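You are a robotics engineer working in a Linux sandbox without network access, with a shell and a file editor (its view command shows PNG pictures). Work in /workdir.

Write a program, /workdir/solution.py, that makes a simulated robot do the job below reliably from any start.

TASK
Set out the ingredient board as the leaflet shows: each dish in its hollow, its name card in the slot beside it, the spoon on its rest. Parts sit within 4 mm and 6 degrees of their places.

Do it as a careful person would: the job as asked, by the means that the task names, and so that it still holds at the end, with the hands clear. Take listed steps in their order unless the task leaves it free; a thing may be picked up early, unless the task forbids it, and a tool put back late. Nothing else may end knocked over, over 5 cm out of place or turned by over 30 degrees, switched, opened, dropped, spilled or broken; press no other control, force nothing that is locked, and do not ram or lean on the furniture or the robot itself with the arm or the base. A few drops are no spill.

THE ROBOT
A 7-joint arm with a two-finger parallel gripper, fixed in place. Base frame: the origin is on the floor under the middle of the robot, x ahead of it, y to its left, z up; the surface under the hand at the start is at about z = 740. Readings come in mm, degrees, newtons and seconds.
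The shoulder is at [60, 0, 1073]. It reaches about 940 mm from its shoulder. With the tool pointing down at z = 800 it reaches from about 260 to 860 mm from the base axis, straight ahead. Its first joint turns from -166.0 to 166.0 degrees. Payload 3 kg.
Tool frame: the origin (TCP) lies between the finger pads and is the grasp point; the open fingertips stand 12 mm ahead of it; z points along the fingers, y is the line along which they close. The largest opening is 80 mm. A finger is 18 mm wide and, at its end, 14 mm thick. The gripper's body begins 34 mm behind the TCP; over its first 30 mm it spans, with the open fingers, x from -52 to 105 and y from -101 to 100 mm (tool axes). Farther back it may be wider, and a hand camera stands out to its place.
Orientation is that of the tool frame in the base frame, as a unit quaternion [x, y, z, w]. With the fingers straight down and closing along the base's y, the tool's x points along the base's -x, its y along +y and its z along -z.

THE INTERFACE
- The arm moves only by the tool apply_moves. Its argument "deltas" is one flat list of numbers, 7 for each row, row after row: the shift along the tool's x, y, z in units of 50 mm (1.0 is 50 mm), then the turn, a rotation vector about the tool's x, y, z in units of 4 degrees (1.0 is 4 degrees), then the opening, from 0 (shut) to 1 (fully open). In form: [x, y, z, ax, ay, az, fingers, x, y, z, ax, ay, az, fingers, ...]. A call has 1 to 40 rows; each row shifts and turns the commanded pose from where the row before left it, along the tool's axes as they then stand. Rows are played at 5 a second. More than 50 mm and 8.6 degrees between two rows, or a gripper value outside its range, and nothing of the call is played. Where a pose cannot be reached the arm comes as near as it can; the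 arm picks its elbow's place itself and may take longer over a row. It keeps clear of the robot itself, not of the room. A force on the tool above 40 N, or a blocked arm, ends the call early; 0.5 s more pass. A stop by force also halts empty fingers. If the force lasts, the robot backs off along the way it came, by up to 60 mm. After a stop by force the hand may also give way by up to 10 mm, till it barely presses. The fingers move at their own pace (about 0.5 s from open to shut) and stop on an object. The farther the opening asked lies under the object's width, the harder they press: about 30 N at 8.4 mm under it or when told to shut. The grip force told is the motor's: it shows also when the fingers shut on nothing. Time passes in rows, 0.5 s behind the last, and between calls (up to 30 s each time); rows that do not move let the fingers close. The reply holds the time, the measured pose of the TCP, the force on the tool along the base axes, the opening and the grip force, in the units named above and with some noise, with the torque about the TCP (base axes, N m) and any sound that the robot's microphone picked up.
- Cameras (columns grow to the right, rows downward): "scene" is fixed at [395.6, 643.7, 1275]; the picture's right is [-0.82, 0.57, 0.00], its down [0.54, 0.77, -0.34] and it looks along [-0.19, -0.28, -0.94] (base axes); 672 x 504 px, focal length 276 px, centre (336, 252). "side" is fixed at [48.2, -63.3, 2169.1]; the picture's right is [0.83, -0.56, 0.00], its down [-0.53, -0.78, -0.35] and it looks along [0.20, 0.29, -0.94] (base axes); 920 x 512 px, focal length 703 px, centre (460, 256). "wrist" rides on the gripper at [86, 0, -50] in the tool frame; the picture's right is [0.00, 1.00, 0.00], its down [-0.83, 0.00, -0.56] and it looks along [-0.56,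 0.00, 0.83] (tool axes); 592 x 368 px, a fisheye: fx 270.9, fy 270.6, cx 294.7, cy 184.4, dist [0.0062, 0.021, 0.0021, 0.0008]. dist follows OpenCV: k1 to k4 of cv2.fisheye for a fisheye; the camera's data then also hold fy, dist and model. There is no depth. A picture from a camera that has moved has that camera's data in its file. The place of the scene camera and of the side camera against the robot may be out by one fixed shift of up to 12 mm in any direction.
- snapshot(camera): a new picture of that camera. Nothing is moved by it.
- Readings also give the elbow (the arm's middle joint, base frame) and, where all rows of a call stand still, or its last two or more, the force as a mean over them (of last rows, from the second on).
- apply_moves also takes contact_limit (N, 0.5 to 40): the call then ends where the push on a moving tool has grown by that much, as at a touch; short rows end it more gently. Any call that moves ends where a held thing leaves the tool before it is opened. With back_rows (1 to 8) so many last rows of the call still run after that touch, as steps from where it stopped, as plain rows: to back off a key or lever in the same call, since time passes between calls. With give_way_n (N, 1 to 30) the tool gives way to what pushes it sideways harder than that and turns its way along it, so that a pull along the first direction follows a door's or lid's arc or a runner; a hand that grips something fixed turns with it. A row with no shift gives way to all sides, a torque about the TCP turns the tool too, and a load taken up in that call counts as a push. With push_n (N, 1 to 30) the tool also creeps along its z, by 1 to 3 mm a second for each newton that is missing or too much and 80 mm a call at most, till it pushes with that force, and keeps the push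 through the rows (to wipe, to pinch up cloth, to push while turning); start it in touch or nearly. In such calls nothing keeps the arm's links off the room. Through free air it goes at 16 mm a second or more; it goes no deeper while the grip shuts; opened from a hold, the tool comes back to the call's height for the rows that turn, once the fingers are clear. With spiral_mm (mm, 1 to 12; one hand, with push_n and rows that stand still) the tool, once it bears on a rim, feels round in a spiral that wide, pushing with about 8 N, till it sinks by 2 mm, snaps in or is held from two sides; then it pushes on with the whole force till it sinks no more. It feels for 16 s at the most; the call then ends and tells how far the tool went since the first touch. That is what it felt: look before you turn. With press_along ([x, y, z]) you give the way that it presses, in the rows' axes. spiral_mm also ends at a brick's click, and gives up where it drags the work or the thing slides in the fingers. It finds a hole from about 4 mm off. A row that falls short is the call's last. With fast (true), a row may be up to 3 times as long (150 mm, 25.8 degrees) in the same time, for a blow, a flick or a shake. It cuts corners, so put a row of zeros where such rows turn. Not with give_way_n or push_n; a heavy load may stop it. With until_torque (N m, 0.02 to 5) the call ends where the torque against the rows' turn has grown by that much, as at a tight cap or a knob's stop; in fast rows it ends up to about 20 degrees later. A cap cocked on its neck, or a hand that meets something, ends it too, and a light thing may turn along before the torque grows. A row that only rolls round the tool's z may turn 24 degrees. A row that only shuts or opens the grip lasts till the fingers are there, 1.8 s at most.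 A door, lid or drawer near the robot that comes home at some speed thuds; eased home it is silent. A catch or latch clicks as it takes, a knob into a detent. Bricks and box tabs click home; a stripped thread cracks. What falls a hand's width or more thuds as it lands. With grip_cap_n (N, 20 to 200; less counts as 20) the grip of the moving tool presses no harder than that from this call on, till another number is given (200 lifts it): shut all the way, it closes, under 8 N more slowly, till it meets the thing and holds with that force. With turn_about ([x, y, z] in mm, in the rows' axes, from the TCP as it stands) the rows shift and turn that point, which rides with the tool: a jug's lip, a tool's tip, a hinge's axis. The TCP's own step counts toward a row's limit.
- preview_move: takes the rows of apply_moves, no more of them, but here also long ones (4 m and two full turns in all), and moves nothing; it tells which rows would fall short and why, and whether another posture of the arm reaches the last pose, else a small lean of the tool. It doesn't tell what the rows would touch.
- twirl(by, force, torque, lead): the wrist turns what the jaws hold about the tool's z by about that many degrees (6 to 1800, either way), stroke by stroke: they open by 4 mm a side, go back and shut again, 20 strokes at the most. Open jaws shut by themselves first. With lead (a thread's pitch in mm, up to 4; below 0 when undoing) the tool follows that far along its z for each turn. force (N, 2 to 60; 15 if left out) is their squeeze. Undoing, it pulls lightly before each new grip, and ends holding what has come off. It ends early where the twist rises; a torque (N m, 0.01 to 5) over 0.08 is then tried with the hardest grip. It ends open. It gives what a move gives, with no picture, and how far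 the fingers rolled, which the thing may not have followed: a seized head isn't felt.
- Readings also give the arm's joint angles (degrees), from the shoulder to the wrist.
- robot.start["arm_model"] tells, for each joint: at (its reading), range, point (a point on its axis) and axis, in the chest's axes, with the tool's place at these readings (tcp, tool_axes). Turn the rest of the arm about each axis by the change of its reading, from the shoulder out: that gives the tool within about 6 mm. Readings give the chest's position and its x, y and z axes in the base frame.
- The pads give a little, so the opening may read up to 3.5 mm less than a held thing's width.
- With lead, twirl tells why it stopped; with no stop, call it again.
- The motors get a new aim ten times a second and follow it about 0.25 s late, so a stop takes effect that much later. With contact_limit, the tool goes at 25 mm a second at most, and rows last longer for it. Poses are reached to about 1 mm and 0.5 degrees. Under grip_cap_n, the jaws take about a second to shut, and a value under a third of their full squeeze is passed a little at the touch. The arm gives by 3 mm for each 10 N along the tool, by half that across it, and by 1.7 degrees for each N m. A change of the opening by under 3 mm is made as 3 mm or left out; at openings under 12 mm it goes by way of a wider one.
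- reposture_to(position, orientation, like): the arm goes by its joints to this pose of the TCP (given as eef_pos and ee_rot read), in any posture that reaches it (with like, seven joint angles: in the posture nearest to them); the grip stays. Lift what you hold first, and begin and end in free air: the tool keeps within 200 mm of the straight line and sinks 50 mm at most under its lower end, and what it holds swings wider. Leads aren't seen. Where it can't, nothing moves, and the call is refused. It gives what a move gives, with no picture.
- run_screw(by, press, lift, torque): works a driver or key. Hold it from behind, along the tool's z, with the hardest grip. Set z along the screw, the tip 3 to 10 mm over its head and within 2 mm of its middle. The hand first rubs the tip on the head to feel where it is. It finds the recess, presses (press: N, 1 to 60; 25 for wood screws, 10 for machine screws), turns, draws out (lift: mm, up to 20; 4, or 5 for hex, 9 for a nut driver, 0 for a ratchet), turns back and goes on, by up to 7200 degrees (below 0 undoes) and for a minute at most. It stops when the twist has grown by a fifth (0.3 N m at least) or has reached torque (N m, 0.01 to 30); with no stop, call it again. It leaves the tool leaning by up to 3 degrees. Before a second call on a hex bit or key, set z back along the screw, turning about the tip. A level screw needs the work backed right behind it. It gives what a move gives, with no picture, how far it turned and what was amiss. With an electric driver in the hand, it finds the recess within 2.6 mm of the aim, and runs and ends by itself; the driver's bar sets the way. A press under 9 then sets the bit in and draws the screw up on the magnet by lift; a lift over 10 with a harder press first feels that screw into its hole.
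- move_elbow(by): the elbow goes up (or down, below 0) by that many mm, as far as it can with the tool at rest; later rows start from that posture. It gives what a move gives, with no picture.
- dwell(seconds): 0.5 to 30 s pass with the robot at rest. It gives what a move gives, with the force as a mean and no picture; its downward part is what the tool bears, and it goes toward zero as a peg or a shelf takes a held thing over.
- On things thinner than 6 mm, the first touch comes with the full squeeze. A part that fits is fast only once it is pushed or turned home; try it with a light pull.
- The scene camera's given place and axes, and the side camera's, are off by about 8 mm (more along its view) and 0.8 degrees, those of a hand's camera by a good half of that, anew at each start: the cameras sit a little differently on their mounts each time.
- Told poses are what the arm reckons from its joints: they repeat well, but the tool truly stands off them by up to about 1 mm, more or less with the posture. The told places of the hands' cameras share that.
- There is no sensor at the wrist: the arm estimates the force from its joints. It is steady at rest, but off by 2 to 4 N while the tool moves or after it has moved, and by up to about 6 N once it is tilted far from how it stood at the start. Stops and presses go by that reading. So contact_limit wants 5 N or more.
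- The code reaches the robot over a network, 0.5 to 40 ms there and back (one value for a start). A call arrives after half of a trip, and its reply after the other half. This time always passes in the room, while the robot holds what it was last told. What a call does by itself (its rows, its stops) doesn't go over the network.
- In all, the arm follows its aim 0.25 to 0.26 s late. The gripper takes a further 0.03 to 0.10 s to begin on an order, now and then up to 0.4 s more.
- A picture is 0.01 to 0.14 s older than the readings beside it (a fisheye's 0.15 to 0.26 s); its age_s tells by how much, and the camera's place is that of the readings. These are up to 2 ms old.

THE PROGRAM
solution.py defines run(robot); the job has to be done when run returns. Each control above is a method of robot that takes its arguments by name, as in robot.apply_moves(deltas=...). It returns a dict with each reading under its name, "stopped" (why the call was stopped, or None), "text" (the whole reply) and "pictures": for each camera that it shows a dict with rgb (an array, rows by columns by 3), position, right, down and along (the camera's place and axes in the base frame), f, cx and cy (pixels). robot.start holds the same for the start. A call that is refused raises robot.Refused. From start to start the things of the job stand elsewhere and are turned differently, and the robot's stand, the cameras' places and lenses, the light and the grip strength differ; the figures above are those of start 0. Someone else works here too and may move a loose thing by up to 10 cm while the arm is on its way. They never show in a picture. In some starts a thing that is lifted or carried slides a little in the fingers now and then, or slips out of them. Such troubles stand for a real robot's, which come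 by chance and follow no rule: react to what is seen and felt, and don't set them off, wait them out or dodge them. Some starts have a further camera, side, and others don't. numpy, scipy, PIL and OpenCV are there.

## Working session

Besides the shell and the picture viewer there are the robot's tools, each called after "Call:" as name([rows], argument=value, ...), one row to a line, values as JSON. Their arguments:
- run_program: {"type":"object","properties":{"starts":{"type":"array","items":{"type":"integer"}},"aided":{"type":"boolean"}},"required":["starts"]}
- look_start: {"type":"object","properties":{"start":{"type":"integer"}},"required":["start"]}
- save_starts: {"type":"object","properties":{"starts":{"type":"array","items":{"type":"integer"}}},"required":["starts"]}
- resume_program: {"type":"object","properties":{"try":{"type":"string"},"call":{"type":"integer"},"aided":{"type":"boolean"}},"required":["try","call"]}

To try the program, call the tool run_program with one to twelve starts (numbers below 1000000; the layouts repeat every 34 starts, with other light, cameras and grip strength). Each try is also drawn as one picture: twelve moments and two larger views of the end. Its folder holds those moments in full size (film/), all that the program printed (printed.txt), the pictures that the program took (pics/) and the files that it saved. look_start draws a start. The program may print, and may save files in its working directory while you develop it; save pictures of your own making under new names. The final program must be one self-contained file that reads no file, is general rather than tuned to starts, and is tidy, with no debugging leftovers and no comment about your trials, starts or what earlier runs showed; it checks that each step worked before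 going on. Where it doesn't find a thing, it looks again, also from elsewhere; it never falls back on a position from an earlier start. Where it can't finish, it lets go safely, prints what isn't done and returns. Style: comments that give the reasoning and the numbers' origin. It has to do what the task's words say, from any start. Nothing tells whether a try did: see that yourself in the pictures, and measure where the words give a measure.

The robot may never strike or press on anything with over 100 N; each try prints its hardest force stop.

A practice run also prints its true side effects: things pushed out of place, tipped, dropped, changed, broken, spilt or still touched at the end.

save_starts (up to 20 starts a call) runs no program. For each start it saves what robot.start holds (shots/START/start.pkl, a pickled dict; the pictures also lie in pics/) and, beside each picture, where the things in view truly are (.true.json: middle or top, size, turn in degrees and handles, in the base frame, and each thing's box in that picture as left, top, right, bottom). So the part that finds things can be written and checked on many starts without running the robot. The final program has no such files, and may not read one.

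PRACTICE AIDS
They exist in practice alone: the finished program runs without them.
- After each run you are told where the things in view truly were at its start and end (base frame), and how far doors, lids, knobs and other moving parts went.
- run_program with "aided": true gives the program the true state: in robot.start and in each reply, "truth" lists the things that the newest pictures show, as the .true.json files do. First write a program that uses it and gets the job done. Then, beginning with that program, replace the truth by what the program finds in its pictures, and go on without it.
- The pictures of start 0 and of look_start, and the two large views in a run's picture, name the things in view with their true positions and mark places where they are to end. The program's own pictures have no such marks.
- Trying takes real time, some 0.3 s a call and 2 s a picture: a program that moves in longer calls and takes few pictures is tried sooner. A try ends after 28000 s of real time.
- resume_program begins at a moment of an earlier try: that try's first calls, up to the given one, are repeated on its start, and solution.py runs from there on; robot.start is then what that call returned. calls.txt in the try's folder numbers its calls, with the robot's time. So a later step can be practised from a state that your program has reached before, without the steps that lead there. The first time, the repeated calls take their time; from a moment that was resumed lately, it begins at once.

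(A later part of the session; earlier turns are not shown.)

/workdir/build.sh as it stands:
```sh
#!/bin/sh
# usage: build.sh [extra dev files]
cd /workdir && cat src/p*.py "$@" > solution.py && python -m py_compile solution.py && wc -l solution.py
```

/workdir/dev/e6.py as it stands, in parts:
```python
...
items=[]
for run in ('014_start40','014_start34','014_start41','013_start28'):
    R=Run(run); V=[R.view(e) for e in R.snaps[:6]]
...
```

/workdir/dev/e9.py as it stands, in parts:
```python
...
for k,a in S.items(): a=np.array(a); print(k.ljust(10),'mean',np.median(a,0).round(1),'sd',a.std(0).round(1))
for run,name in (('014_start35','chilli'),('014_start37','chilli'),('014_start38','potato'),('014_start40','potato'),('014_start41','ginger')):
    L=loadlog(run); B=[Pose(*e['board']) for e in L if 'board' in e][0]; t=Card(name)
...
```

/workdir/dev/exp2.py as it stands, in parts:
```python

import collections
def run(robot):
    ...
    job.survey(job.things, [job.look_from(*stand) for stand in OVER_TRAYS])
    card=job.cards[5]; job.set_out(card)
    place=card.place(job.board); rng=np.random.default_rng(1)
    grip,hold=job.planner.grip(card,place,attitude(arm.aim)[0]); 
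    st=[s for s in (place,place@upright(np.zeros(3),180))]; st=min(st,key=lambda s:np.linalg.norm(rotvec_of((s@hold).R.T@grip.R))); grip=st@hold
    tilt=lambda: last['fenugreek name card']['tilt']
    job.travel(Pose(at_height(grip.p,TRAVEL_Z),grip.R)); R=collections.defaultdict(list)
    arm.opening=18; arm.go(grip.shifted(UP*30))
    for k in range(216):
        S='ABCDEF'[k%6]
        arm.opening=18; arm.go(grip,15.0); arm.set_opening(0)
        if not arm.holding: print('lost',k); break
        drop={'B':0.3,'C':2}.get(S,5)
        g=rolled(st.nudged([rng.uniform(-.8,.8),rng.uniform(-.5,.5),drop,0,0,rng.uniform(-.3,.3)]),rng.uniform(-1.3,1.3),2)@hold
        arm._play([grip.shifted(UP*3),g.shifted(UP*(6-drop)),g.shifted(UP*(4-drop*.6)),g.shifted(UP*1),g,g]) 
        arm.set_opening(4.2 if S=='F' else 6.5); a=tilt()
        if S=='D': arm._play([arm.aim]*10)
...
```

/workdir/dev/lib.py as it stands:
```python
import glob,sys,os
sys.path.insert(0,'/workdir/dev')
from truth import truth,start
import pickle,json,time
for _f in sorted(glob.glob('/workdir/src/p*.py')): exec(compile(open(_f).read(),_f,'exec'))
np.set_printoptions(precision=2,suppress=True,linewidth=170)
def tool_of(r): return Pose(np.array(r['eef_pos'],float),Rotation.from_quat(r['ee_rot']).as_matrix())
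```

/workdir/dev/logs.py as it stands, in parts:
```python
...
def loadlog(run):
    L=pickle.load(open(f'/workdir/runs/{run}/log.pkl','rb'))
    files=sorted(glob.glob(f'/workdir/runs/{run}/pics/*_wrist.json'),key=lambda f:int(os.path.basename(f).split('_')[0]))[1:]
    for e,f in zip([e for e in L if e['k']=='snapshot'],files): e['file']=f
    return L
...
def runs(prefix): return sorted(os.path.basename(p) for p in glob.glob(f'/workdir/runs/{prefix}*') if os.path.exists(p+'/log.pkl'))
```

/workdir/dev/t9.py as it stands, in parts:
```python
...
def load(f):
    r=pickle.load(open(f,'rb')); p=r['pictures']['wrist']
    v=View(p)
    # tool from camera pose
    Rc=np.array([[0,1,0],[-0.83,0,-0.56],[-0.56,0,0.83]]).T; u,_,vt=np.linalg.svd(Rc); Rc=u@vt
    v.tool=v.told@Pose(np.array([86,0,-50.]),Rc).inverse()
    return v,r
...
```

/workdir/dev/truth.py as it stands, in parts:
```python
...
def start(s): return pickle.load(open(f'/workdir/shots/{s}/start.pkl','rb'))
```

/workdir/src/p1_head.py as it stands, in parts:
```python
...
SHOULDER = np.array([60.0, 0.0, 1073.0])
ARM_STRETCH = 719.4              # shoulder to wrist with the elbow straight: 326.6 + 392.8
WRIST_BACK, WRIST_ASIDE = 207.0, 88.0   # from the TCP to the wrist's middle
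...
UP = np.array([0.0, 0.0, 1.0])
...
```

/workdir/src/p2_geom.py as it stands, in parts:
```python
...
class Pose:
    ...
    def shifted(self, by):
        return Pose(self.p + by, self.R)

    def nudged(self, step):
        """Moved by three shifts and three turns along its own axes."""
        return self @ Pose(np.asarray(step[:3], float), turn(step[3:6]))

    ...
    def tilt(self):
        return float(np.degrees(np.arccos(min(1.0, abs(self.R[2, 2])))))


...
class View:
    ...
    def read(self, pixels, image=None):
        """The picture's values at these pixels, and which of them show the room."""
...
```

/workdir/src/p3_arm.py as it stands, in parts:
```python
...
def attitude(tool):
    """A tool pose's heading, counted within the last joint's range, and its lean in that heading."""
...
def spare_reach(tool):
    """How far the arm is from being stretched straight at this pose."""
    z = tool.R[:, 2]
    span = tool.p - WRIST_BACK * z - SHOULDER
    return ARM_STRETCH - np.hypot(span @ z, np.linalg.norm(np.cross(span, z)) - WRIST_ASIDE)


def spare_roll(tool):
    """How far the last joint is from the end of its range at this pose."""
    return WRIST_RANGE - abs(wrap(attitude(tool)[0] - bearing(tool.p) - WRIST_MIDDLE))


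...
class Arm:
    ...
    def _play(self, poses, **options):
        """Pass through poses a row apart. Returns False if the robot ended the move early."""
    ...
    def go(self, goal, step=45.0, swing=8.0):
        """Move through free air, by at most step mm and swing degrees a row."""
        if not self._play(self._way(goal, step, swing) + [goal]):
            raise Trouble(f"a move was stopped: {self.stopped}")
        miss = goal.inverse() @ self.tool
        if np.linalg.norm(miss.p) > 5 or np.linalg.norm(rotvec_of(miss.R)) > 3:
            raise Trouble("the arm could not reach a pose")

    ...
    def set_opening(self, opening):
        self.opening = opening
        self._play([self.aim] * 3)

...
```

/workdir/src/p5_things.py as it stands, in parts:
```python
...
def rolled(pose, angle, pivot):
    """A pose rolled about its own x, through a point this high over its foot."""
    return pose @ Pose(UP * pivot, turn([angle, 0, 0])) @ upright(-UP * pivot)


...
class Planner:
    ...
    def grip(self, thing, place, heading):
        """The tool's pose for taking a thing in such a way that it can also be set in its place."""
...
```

Call:
run_program(starts=[0,35], aided=true)

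```text
start 0: the program ran to its end; ended at 2029 s after 1284 calls; force stops 0; side effects: none; picture: runs/015_start0/film.png
truly, at the start (base frame, mm): ingredient board middle [355.0, 391.0, 756.0], turned -48.0 degrees; pointing spoon middle [105.0, 560.0, 754.0], turned 45.0 degrees; potato portion dish middle [134.0, 805.0, 771.0], turned -134.0 degrees; potato name card middle [534.0, 142.0, 765.0], turned -45.0 degrees; tomato portion dish middle [646.0, 132.0, 765.0], turned -29.0 degrees; tomato name card middle [664.0, 272.0, 765.0], turned -45.0 degrees; chilli portion dish middle [274.0, 735.0, 765.0], turned -102.0 degrees; chilli name card middle [599.0, 207.0, 765.0], turned -45.0 degrees; ginger portion dish middle [602.0, -14.0, 765.0], turned -147.0 degrees; ginger name card middle [501.0, 110.0, 765.0], turned -45.0 degrees; onion portion dish middle [185.0, 647.0, 765.0], turned -45.0 degrees; onion name card middle [696.0, 305.0, 765.0], turned -45.0 degrees; fenugreek portion dish middle [766.0, 193.0, 771.0], turned -45.0 degrees; fenugreek name card middle [631.0, 240.0, 765.0], turned -45.0 degrees; carrot portion dish middle [23.0, 688.0, 771.0], turned -25.0 degrees; carrot name card middle [566.0, 175.0, 765.0], turned -45.0 degrees
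truly, at the end (base frame, mm): ingredient board middle [355.0, 391.0, 756.0], turned -48.0 degrees; pointing spoon middle [105.0, 560.0, 754.0], turned 45.0 degrees; potato portion dish middle [134.0, 805.0, 771.0], turned -134.0 degrees; potato name card middle [534.0, 142.0, 765.0], turned -45.0 degrees; tomato portion dish middle [646.0, 132.0, 765.0], turned -29.0 degrees; tomato name card middle [664.0, 272.0, 765.0], turned -45.0 degrees; chilli portion dish middle [274.0, 735.0, 765.0], turned -102.0 degrees; chilli name card middle [599.0, 207.0, 765.0], turned -45.0 degrees; ginger portion dish middle [602.0, -14.0, 765.0], turned -147.0 degrees; ginger name card middle [501.0, 110.0, 765.0], turned -45.0 degrees; onion portion dish middle [185.0, 647.0, 765.0], turned -45.0 degrees; onion name card middle [697.0, 305.0, 765.0], turned -45.0 degrees; fenugreek portion dish middle [766.0, 193.0, 771.0], turned -45.0 degrees; fenugreek name card middle [210.0, 336.0, 769.0], turned -48.0 degrees; carrot portion dish middle [23.0, 688.0, 771.0], turned -25.0 degrees; carrot name card middle [566.0, 175.0, 765.0], turned -45.0 degrees
A 36 [[(0, 24), (1, 1), (2, 6), (3, 4), (5, 1)], [(0, 24), (1, 1), (2, 6), (3, 4), (5, 1)], [(0, 26), (1, 1), (2, 3), (3, 2), (4, 2), (5, 2)]]
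B 36 [[(0, 25), (1, 1), (2, 1), (3, 8), (4, 1)], [(0, 25), (1, 1), (2, 1), (3, 8), (4, 1)], [(0, 33), (1, 1), (4, 2)]]
C 36 [[(0, 20), (1, 1), (2, 2), (3, 12), (4, 1)], [(0, 20), (1, 1), (2, 2), (3, 12), (4, 1)], [(0, 23), (2, 2), (4, 4), (5, 2), (6, 1), (7, 2), (8, 2)]]
D 36 [[(0, 25), (1, 2), (2, 2), (3, 5), (4, 2)], [(0, 26), (1, 1), (2, 2), (3, 5), (4, 2)], [(0, 30), (1, 1), (2, 1), (4, 2), (5, 1), (6, 1)]]
E 36 [[(0, 22), (2, 5), (3, 7), (4, 2)], [(0, 20), (1, 1), (2, 3), (3, 7), (4, 4), (5, 1)], [(0, 28), (2, 1), (3, 1), (4, 3), (8, 3)]]
F 36 [[(0, 31), (1, 5)], [(0, 32), (1, 2), (2, 2)], [(0, 25), (2, 2), (3, 1), (4, 2), (5, 3), (6, 1), (7, 1), (8, 1)]]

start 35: the program ran to its end; ended at 1988 s after 1284 calls; force stops 0; side effects: none; picture: runs/015_start35/film.png
truly, at the start (base frame, mm): ingredient board middle [447.0, 421.0, 756.0], turned -46.0 degrees; pointing spoon middle [177.0, 581.0, 754.0], turned 45.0 degrees; potato portion dish middle [215.0, 804.0, 771.0], turned -45.0 degrees; potato name card middle [605.0, 151.0, 765.0], turned -46.0 degrees; tomato portion dish middle [731.0, 120.0, 765.0], turned -37.0 degrees; tomato name card middle [738.0, 278.0, 765.0], turned -46.0 degrees; chilli portion dish middle [334.0, 743.0, 765.0], turned -45.0 degrees; chilli name card middle [672.0, 215.0, 765.0], turned -46.0 degrees; ginger portion dish middle [638.0, 59.0, 765.0], turned 8.0 degrees; ginger name card middle [572.0, 119.0, 765.0], turned -46.0 degrees; onion portion dish middle [257.0, 669.0, 765.0], turned -45.0 degrees; onion name card middle [771.0, 310.0, 765.0], turned -46.0 degrees; fenugreek portion dish middle [838.0, 197.0, 771.0], turned -46.0 degrees; fenugreek name card middle [705.0, 247.0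, 765.0], turned -46.0 degrees; carrot portion dish middle [67.0, 685.0, 771.0], turned -102.0 degrees; carrot name card middle [639.0, 183.0, 765.0], turned -46.0 degrees
truly, at the end (base frame, mm): ingredient board middle [446.0, 421.0, 756.0], turned -46.0 degrees; pointing spoon middle [177.0, 581.0, 754.0], turned 45.0 degrees; potato portion dish middle [215.0, 804.0, 771.0], turned -45.0 degrees; potato name card middle [605.0, 151.0, 765.0], turned -46.0 degrees; tomato portion dish middle [730.0, 120.0, 765.0], turned -37.0 degrees; tomato name card middle [738.0, 278.0, 765.0], turned -46.0 degrees; chilli portion dish middle [334.0, 743.0, 765.0], turned -45.0 degrees; chilli name card middle [671.0, 214.0, 765.0], turned -46.0 degrees; ginger portion dish middle [638.0, 59.0, 765.0], turned 8.0 degrees; ginger name card middle [572.0, 119.0, 765.0], turned -46.0 degrees; onion portion dish middle [257.0, 669.0, 765.0], turned -45.0 degrees; onion name card middle [771.0, 310.0, 765.0], turned -46.0 degrees; fenugreek portion dish middle [838.0, 197.0, 771.0], turned -46.0 degrees; fenugreek name card middle [303.0, 358.0, 769.0], turned -46.0 degrees; carrot portion dish middle [67.0, 685.0, 771.0], turned -102.0 degrees; carrot name card middle [638.0, 183.0, 765.0], turned -46.0 degrees
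A 36 [[(0, 30), (2, 5), (4, 1)], [(0, 30), (2, 5), (4, 1)], [(0, 30), (2, 4), (4, 2)]]
B 36 [[(0, 26), (2, 3), (3, 5), (4, 2)], [(0, 26), (2, 3), (3, 5), (4, 2)], [(0, 29), (2, 2), (3, 2), (4, 1), (6, 1), (8, 1)]]
C 36 [[(0, 26), (2, 2), (3, 4), (4, 3), (5, 1)], [(0, 26), (2, 2), (3, 4), (4, 3), (5, 1)], [(0, 29), (2, 2), (3, 1), (4, 1), (5, 3)]]
D 36 [[(0, 24), (2, 6), (3, 5), (4, 1)], [(0, 24), (2, 6), (3, 5), (4, 1)], [(0, 26), (2, 5), (3, 2), (5, 1), (6, 1), (8, 1)]]
E 36 [[(0, 23), (1, 2), (2, 5), (3, 5), (4, 1)], [(0, 17), (2, 5), (3, 11), (4, 3)], [(0, 24), (2, 2), (3, 4), (8, 6)]]
F 36 [[(0, 31), (1, 2), (2, 2), (3, 1)], [(0, 32), (1, 2), (2, 1), (3, 1)], [(0, 28), (3, 2), (4, 1), (5, 2), (6, 1), (7, 1), (8, 1)]]
```

```bash
cd /workdir && python - <<'E'
s=open('dev/exp2.py').read()
a=s.index("    for k in range(216):"); 
s=s[:a]+'''    PL={'G':(5,4.2,7.5),'H':(5,3.6,7.0),'I':(5,4.2,10),'J':(1,3.6,7.5),'K':(5,3.1,7.5)}
    for k in range(160):
        S='GHIJK'[k%5]; drop,o1,o2=PL[S]
        arm.opening=18; arm.go(grip,15.0); arm.set_opening(0)
        if not arm.holding: print('lost',k); break
        q=[rng.uniform(-.8,.8),rng.uniform(-.5,.5),rng.uniform(-1.3,1.3)]
        g=rolled(st.nudged([q[0],q[1],drop,0,0,rng.uniform(-.3,.3)]),q[2],2)@hold
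        arm._play([grip.shifted(UP*3),g.shifted(UP*(6-drop)),g.shifted(UP*(4-drop*.6)),g.shifted(UP*1),g,g]) 
        arm.set_opening(o1); a=tilt(); w=arm.width; z=last['fenugreek name card']['centre'][2]
        arm.set_opening(o2); b=tilt()
        arm.go(g.shifted(UP*50),25.0); R[S].append((a,b,tilt(),w,z,*q))
    pickle.dump(dict(R),open('R.pkl','wb'))
    for S,a in R.items():
        a=np.array(a); print(S,len(a),[sorted(collections.Counter(a[:,i].astype(int).tolist()).items()) for i in (0,1,2,4)],a[:,3].mean().round(1),a[:,3].std().round(1))
'''
open('dev/exp2.py','w').write(s.replace('import collections','import collections,pickle'))
E
./build.sh dev/exp2.py
```

```text
1393 solution.py
```

Call:
run_program(starts=[0,35], aided=true)

```text
start 0: the program ran to its end; ended at 1538 s after 1020 calls; force stops 0; side effects: none; picture: runs/016_start0/film.png
truly, at the start (base frame, mm): ingredient board middle [355.0, 391.0, 756.0], turned -48.0 degrees; pointing spoon middle [105.0, 560.0, 754.0], turned 45.0 degrees; potato portion dish middle [134.0, 805.0, 771.0], turned -134.0 degrees; potato name card middle [534.0, 142.0, 765.0], turned -45.0 degrees; tomato portion dish middle [646.0, 132.0, 765.0], turned -29.0 degrees; tomato name card middle [664.0, 272.0, 765.0], turned -45.0 degrees; chilli portion dish middle [274.0, 735.0, 765.0], turned -102.0 degrees; chilli name card middle [599.0, 207.0, 765.0], turned -45.0 degrees; ginger portion dish middle [602.0, -14.0, 765.0], turned -147.0 degrees; ginger name card middle [501.0, 110.0, 765.0], turned -45.0 degrees; onion portion dish middle [185.0, 647.0, 765.0], turned -45.0 degrees; onion name card middle [696.0, 305.0, 765.0], turned -45.0 degrees; fenugreek portion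 dish middle [766.0, 193.0, 771.0], turned -45.0 degrees; fenugreek name card middle [631.0, 240.0, 765.0], turned -45.0 degrees; carrot portion dish middle [23.0, 688.0, 771.0], turned -25.0 degrees; carrot name card middle [566.0, 175.0, 765.0], turned -45.0 degrees
truly, at the end (base frame, mm): ingredient board middle [355.0, 391.0, 756.0], turned -48.0 degrees; pointing spoon middle [105.0, 560.0, 754.0], turned 45.0 degrees; potato portion dish middle [134.0, 805.0, 771.0], turned -134.0 degrees; potato name card middle [534.0, 142.0, 765.0], turned -45.0 degrees; tomato portion dish middle [646.0, 132.0, 765.0], turned -29.0 degrees; tomato name card middle [664.0, 272.0, 765.0], turned -45.0 degrees; chilli portion dish middle [274.0, 735.0, 765.0], turned -102.0 degrees; chilli name card middle [599.0, 207.0, 765.0], turned -45.0 degrees; ginger portion dish middle [602.0, -14.0, 765.0], turned -147.0 degrees; ginger name card middle [501.0, 110.0, 765.0], turned -45.0 degrees; onion portion dish middle [185.0, 647.0, 765.0], turned -45.0 degrees; onion name card middle [697.0, 305.0, 765.0], turned -45.0 degrees; fenugreek portion dish middle [766.0, 193.0, 771.0], turned -45.0 degrees; fenugreek name card middle [209.0, 334.0, 769.0], turned -48.0 degrees; carrot portion dish middle [23.0, 688.0, 771.0], turned -25.0 degrees; carrot name card middle [566.0, 175.0, 765.0], turned -45.0 degrees
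G 32 [[(0, 30), (1, 1), (3, 1)], [(0, 28), (3, 4)], [(0, 29), (3, 2), (4, 1)], [(769, 32)]] 4.7 0.1
H 32 [[(0, 17), (1, 13), (2, 2)], [(0, 24), (1, 2), (2, 2), (3, 4)], [(0, 29), (2, 1), (3, 2)], [(769, 30), (770, 2)]] 3.1 0.0
I 32 [[(0, 26), (1, 3), (2, 2), (4, 1)], [(0, 25), (3, 4), (4, 1), (6, 1), (8, 1)], [(0, 26), (3, 1), (4, 2), (6, 1), (8, 2)], [(769, 32)]] 4.7 0.1
J 32 [[(0, 17), (1, 15)], [(0, 22), (2, 4), (3, 5), (5, 1)], [(0, 24), (2, 2), (3, 2), (4, 2), (5, 2)], [(769, 31), (770, 1)]] 3.1 0.0
K 32 [[(0, 9), (1, 23)], [(0, 27), (1, 1), (2, 2), (3, 2)], [(0, 29), (1, 1), (4, 1), (6, 1)], [(769, 31), (770, 1)]] 3.1 0.0

start 35: the program ran to its end; ended at 1505 s after 1020 calls; force stops 0; side effects: none; picture: runs/016_start35/film.png
truly, at the start (base frame, mm): ingredient board middle [447.0, 421.0, 756.0], turned -46.0 degrees; pointing spoon middle [177.0, 581.0, 754.0], turned 45.0 degrees; potato portion dish middle [215.0, 804.0, 771.0], turned -45.0 degrees; potato name card middle [605.0, 151.0, 765.0], turned -46.0 degrees; tomato portion dish middle [731.0, 120.0, 765.0], turned -37.0 degrees; tomato name card middle [738.0, 278.0, 765.0], turned -46.0 degrees; chilli portion dish middle [334.0, 743.0, 765.0], turned -45.0 degrees; chilli name card middle [672.0, 215.0, 765.0], turned -46.0 degrees; ginger portion dish middle [638.0, 59.0, 765.0], turned 8.0 degrees; ginger name card middle [572.0, 119.0, 765.0], turned -46.0 degrees; onion portion dish middle [257.0, 669.0, 765.0], turned -45.0 degrees; onion name card middle [771.0, 310.0, 765.0], turned -46.0 degrees; fenugreek portion dish middle [838.0, 197.0, 771.0], turned -46.0 degrees; fenugreek name card middle [705.0, 247.0, 765.0], turned -46.0 degrees; carrot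 portion dish middle [67.0, 685.0, 771.0], turned -102.0 degrees; carrot name card middle [639.0, 183.0, 765.0], turned -46.0 degrees
truly, at the end (base frame, mm): ingredient board middle [446.0, 421.0, 756.0], turned -46.0 degrees; pointing spoon middle [177.0, 581.0, 754.0], turned 45.0 degrees; potato portion dish middle [215.0, 804.0, 771.0], turned -45.0 degrees; potato name card middle [605.0, 151.0, 765.0], turned -46.0 degrees; tomato portion dish middle [731.0, 120.0, 765.0], turned -37.0 degrees; tomato name card middle [738.0, 278.0, 765.0], turned -46.0 degrees; chilli portion dish middle [334.0, 743.0, 765.0], turned -45.0 degrees; chilli name card middle [672.0, 215.0, 765.0], turned -46.0 degrees; ginger portion dish middle [638.0, 59.0, 765.0], turned 8.0 degrees; ginger name card middle [572.0, 119.0, 765.0], turned -46.0 degrees; onion portion dish middle [257.0, 669.0, 765.0], turned -45.0 degrees; onion name card middle [771.0, 310.0, 765.0], turned -46.0 degrees; fenugreek portion dish middle [838.0, 197.0, 771.0], turned -46.0 degrees; fenugreek name card middle [302.0, 359.0, 769.0], turned -46.0 degrees; carrot portion dish middle [67.0, 685.0, 771.0], turned -102.0 degrees; carrot name card middle [639.0, 183.0, 765.0], turned -46.0 degrees
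G 32 [[(0, 25), (1, 5), (2, 2)], [(0, 29), (1, 1), (2, 1), (4, 1)], [(0, 30), (2, 1), (5, 1)], [(769, 32)]] 4.6 0.2
H 32 [[(0, 31), (1, 1)], [(0, 29), (1, 1), (2, 1), (3, 1)], [(0, 30), (2, 1), (8, 1)], [(769, 32)]] 4.4 0.4
I 32 [[(0, 25), (1, 6), (3, 1)], [(0, 29), (3, 1), (4, 1), (5, 1)], [(0, 30), (5, 2)], [(769, 32)]] 4.5 0.1
J 32 [[(0, 28), (1, 4)], [(0, 29), (2, 1), (3, 1), (4, 1)], [(0, 30), (2, 1), (5, 1)], [(769, 32)]] 4.3 0.5
K 32 [[(0, 10), (1, 21), (2, 1)], [(0, 19), (1, 1), (2, 2), (3, 9), (4, 1)], [(0, 24), (2, 1), (3, 3), (4, 2), (7, 1), (8, 1)], [(769, 29), (770, 2), (774, 1)]] 2.8 0.1
```

```bash
cd /workdir/dev && cat > e11.py <<'E'
from logs import *
L=loadlog('014_start34')
def span(tool):
    z=tool.R[:,2]; s=tool.p-WRIST_BACK*z-SHOULDER; return np.linalg.norm(s),ARM_STRETCH-spare_reach(tool)
for e in L:
    if 'short' in e['text'] or 'reach' in e['text'] or 'near' in e['text']: print(e['n'],e['tag'],e['eef_pos'],np.round(span(tool_of(e))),e['text'][-330:].replace('\n',' | '))
for run in runs('01'):
    L=loadlog(run); a=[(span(tool_of(e))[1],span(tool_of(e))[0],e['n'],e['tag']) for e in L]
    if a: print(run,[x if isinstance(x,str) else round(x) for x in min(a)])
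L=loadlog('014_start37')
for e in L[-3:]: print(e['n'],e['tag'],e['eef_pos'],attitude(tool_of(e)),spare_roll(tool_of(e)))
print(L[-1]['text'])
import pickle; print(pickle.load(open('/workdir/shots/0/start.pkl','rb'))['arm_model'])
E
python e11.py 2>&1 | cut -c1-900 | tail -40
```

```text
594 review/inspect carrot card [230.9, 225.4, 885.0] [275. 187.] 2.1, -32.2] | elbow: [136.2, -124.0, 1365.0] | out of reach, approached as far as the arm can: row 4 (row 4: the arm would meet the robot's body; short by 6.0 mm and 0.0 degrees) | joints allow a turn about the tool's z of: [150.0, 0.0] | chest position: [0.1, -0.0, 1073.0] | chest axes: [[1.0, 0.0, 0.0], [0.0, 1.0, 0.0], [0.0, 0.0, 1.0]]
720 set_out/take carrot card [222.2, 230.6, 884.8] [275. 187.] .8] | elbow: [140.1, -122.0, 1365.1] | out of reach, approached as far as the arm can: row 8 (row 8: the arm would meet the robot's body; short by 10.0 mm and 0.0 degrees) | joints allow a turn about the tool's z of: [150.0, 0.0] | chest position: [0.1, -0.1, 1073.0] | chest axes: [[1.0, -0.0001, 0.0], [0.0001, 1.0, 0.0], [0.0, 0.0, 1.0]]
721 set_out/take carrot card [222.2, 230.8, 884.8] [275. 187.] .2, -30.8] | elbow: [140.0, -121.0, 1364.9] | out of reach, approached as far as the arm can: row 1 (row 1: the arm would meet the robot's body; short by 10.0 mm and 1.0 degrees) | joints allow a turn about the tool's z of: [150.0, 0.0] | chest position: [0.1, -0.0, 1073.0] | chest axes: [[1.0, 0.0, 0.0], [0.0, 1.0, 0.0], [0.0, 0.0, 1.0]]
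722 set_out/take carrot card [222.2, 230.8, 884.8] [275. 187.] .2, -30.8] | elbow: [140.0, -121.0, 1364.9] | out of reach, approached as far as the arm can: row 1 (row 1: the arm would meet the robot's body; short by 10.0 mm and 1.0 degrees) | joints allow a turn about the tool's z of: [150.0, 0.0] | chest position: [0.1, -0.0, 1073.0] | chest axes: [[1.0, 0.0, 0.0], [0.0, 1.0, 0.0], [0.0, 0.0, 1.0]]
723 set_out/take carrot card [222.2, 230.8, 884.8] [275. 187.] .2, -30.8] | elbow: [140.0, -121.0, 1364.9] | out of reach, approached as far as the arm can: row 1 (row 1: the arm would meet the robot's body; short by 10.0 mm and 1.0 degrees) | joints allow a turn about the tool's z of: [150.0, 0.0] | chest position: [0.1, -0.0, 1073.0] | chest axes: [[1.0, 0.0, 0.0], [0.0, 1.0, 0.0], [0.0, 0.0, 1.0]]
724 set_out/take carrot card [222.2, 230.8, 884.8] [275. 187.] .2, -30.8] | elbow: [140.0, -121.0, 1364.9] | out of reach, approached as far as the arm can: row 1 (row 1: the arm would meet the robot's body; short by 10.0 mm and 1.0 degrees) | joints allow a turn about the tool's z of: [150.0, 0.0] | chest position: [0.1, -0.0, 1073.0] | chest axes: [[1.0, 0.0, 0.0], [0.0, 1.0, 0.0], [0.0, 0.0, 1.0]]
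012_start0 [252, 340, 380, 'set carrot card']
013_start11 [407, 495, 365, 'carry fenugreek card']
013_start28 [410, 498, 370, 'above fenugreek card']
013_start29 [236, 323, 387, 'set fenugreek card']
013_start4 [296, 384, 381, 'set potato card']
014_start34 [187, 275, 594, 'review/inspect carrot card']
014_start35 [249, 337, 382, 'set_out/take fenugreek card']
014_start36 [251, 339, 399, 'set_out/inspect carrot card']
014_start37 [250, 338, 368, 'set_out/inspect carrot card']
014_start38 [206, 294, 489, 'review/inspect potato card']
014_start39 [262, 350, 355, 'set_out/inspect fenugreek card']
014_start40 [250, 338, 458, 'set_out/inspect carrot card']
014_start41 [311, 399, 774, 'set_out/inspect carrot card']
512 set_out/take chilli card [660.1, 371.2, 818.1] (-40.570088102756415, array([ 0.42, 39.68,  0.  ])) 46.69048633716767
513 set_out/take chilli card [660.0, 371.2, 818.1] (-40.684352377139916, array([ 0.34, 39.77,  0.  ])) 46.57195004968
514 set_out/take chilli card [660.0, 371.2, 818.1] (-40.684352377139916, array([ 0.34, 39.77,  0.  ])) 46.57195004968
clock: 706.8
eef_pos: [660.0, 371.2, 818.1]
ee_rot: [0.327, 0.882, 0.121, -0.318]
force: [0.8, -1.0, -0.3]
mean force: [0.81, -0.95, -0.33]
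torque: [-0.12, 0.21, -0.21]
gripper_width: 18.0
gripper_force: 0.1
joint angles: [19.8, 59.0, 5.0, 66.1, 31.8, 76.6, 50.1]
elbow: [352.0, 113.1, 1165.0]
chest position: [-0.0, 0.0, 1073.0]
chest axes: [[1.0, 0.0, 0.0], [0.0, 1.0, 0.0], [0.0, 0.0, 1.0]]
{'at': [63.22, -0.57, 0.66, 127.84, 0.0, 52.75, 63.89], 'range': [[-164.0, 164.0], [-99.0, 99.0], [-164.0, 164.0], [6.0, 174.0], [-164.0, 164.0], [-33.0, 179.0], [-209.0, 119.0]], 'point': [[60.0, 0.0, 0.0], [60.0, 0.0, 0.0], [58.6, -2.8, 316.0], [94.9, 71.2, 316.8], [251.4, 390.5, 150.0], [251.4, 390.5, 150.0], [290.2, 469.5, 43.0]], 'axis': [[0.0, 0.0, 1.0], [-0.8927, 0.4506, 0.0], [-0.0045, -0.0089, 1.0], [-0.8979, 0.4402, -0.0001], [0.3504, 0.7146, -0.6055], [-0.8979, 0.4403, -0.0001], [0.0, -0.0002, -1.0]], 'slides': [False, False, False, False, False, False, False], 'tcp': [290.2, 469.5, -57.0], 'tool_axes': [[-1.0, 0.0002, 0.0], [0.0002, 1.0, -0.0002], [0.0, -0.0002, -1.0]]}
```

```bash
cd /workdir && ls runs | tail -5 && ls -la src solution.py && grep -n "inspect\|review" runs/014_start34/printed.txt | head; cat runs/014_start41/printed.txt | cut -c1-170 | head -50
```

```text
014_start41
015_start0
015_start35
016_start0
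016_start35
-rw-r--r-- 1 agent agent 68525 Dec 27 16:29 solution.py

src:
total 88
drwxr-xr-x  2 agent agent  4096 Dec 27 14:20 .
drwxr-xr-x 10 agent agent  4096 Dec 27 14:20 ..
-rw-r--r--  1 agent agent  5334 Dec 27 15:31 p1_head.py
-rw-r--r--  1 agent agent  7551 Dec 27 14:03 p2_geom.py
-rw-r--r--  1 agent agent  5738 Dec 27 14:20 p3_arm.py
-rw-r--r--  1 agent agent  9831 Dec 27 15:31 p4a_board.py
-rw-r--r--  1 agent agent  5341 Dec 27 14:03 p4b_outline.py
-rw-r--r--  1 agent agent 16122 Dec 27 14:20 p5_things.py
-rw-r--r--  1 agent agent 16560 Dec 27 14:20 p6_job.py
16:  >> 572 review/inspect potato dish
17:  >> 576 review/inspect potato card
18:  >> 583 review/inspect ginger card
20:  >> 590 review/inspect carrot card
37:  >> 842 review/inspect potato dish
  survey missed tomato card
  >> 201 set_out/put/insert/grip_afresh chilli card
  >> 217 set_out/put/insert/grip_afresh chilli card
  >> 237 set_out/search tomato card
  survey off tomato card [-0.1 -4.7  6.4] 13 0
  >> 269 set_out/put/insert/grip_afresh tomato card
  !! 272 set_out/put/insert/grip_afresh tomato card | tomato name card [536.0, 601.0, 783.0] -48.0 -> [532.0, 604.0, 779.0] -48.0 tilt 0
  >> 285 set_out/put/insert/grip_afresh tomato card
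  >> 301 set_out/put/insert/grip_afresh tomato card
  >> 317 set_out/put/insert/grip_afresh tomato card
  >> 333 set_out/put/insert/grip_afresh tomato card
  >> 349 set_out/put/insert/grip_afresh tomato card
  >> 365 set_out/put/insert/grip_afresh tomato card
  >> 381 set_out/put/insert/grip_afresh tomato card
  >> 397 set_out/put/insert/grip_afresh tomato card
  >> 413 set_out/put/insert/grip_afresh tomato card
  >> 429 set_out/put/insert/grip_afresh tomato card
  >> 445 set_out/put/insert/grip_afresh tomato card
  ~~ slide 455 set_out/put/insert tomato card [2.0, -1.0, 3.0] tilt 4 w 2.3
tomato card: it does not go into its slot
  !! 464 set_out/let_go tomato card | tomato name card [803.0, 278.0, 782.0] -48.0 -> [807.0, 270.0, 770.0] -45.0 tilt 17
  !! 475 set_out/take tomato card | potato name card [676.0, 144.0, 765.0] -45.0 -> [672.0, 149.0, 765.0] -47.0 tilt 0
  !! 475 set_out/take tomato card | ginger name card [643.0, 111.0, 765.0] -45.0 -> [637.0, 119.0, 765.0] -48.0 tilt 0
  !! 475 set_out/take tomato card | carrot name card [709.0, 176.0, 765.0] -45.0 -> [706.0, 180.0, 765.0] -48.0 tilt 0
  >> 479 set_out/put/insert/grip_afresh tomato card
  !! 482 set_out/put/insert/grip_afresh tomato card | tomato name card [532.0, 604.0, 787.0] -48.0 -> [524.0, 614.0, 779.0] -48.0 tilt 3
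  >> 495 set_out/put/insert/grip_afresh tomato card
  >> 511 set_out/put/insert/grip_afresh tomato card
  !! 524 set_out/put tomato card | tomato name card [521.0, 609.0, 779.0] -49.0 -> [527.0, 603.0, 776.0] -50.0 tilt 25
tomato card: it does not sit well in its place
  >> 546 set_out/put/insert/grip_afresh tomato card
  !! 549 set_out/put/insert/grip_afresh tomato card | tomato name card [530.0, 606.0, 784.0] -48.0 -> [528.0, 609.0, 779.0] -48.0 tilt 2
  ~~ slide 552 set_out/put/insert/carry tomato card [-30.0, -0.0, 84.0] tilt 2 w 0.0
  ~~ slide 553 set_out/put/insert/carry tomato card [-1.0, 8.0, -2.0] tilt 2 w 0.0
tomato card: it slipped out of the fingers
  >> 558 set_out/search tomato card
  survey off tomato card [4.  2.2 3.1] 20 2
  >> 581 set_out/put/insert/grip_afresh tomato card
  !! 584 set_out/put/insert/grip_afresh tomato card | tomato name card [537.0, 598.0, 782.0] -48.0 -> [538.0, 596.0, 779.0] -48.0 tilt 2
  ~~ slide 616 set_out/put/insert potato card [-0.0, 0.0, 4.0] tilt 0 w 2.2
  !! 618 set_out/put/insert potato card | tomato name card [536.0, 591.0, 769.0] -48.0 -> [536.0, 591.0, 769.0] -48.0 tilt 0
ginger card: it does not sit well in its place
ginger card: it does not sit well in its place
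  ~~ slide 766 set_out/put/insert carrot card [-1.0, 1.0, 4.0] tilt 1 w 2.2
  >> 810 review/inspect ginger card
The board is set out.
calls 816 clock 1160.3
```

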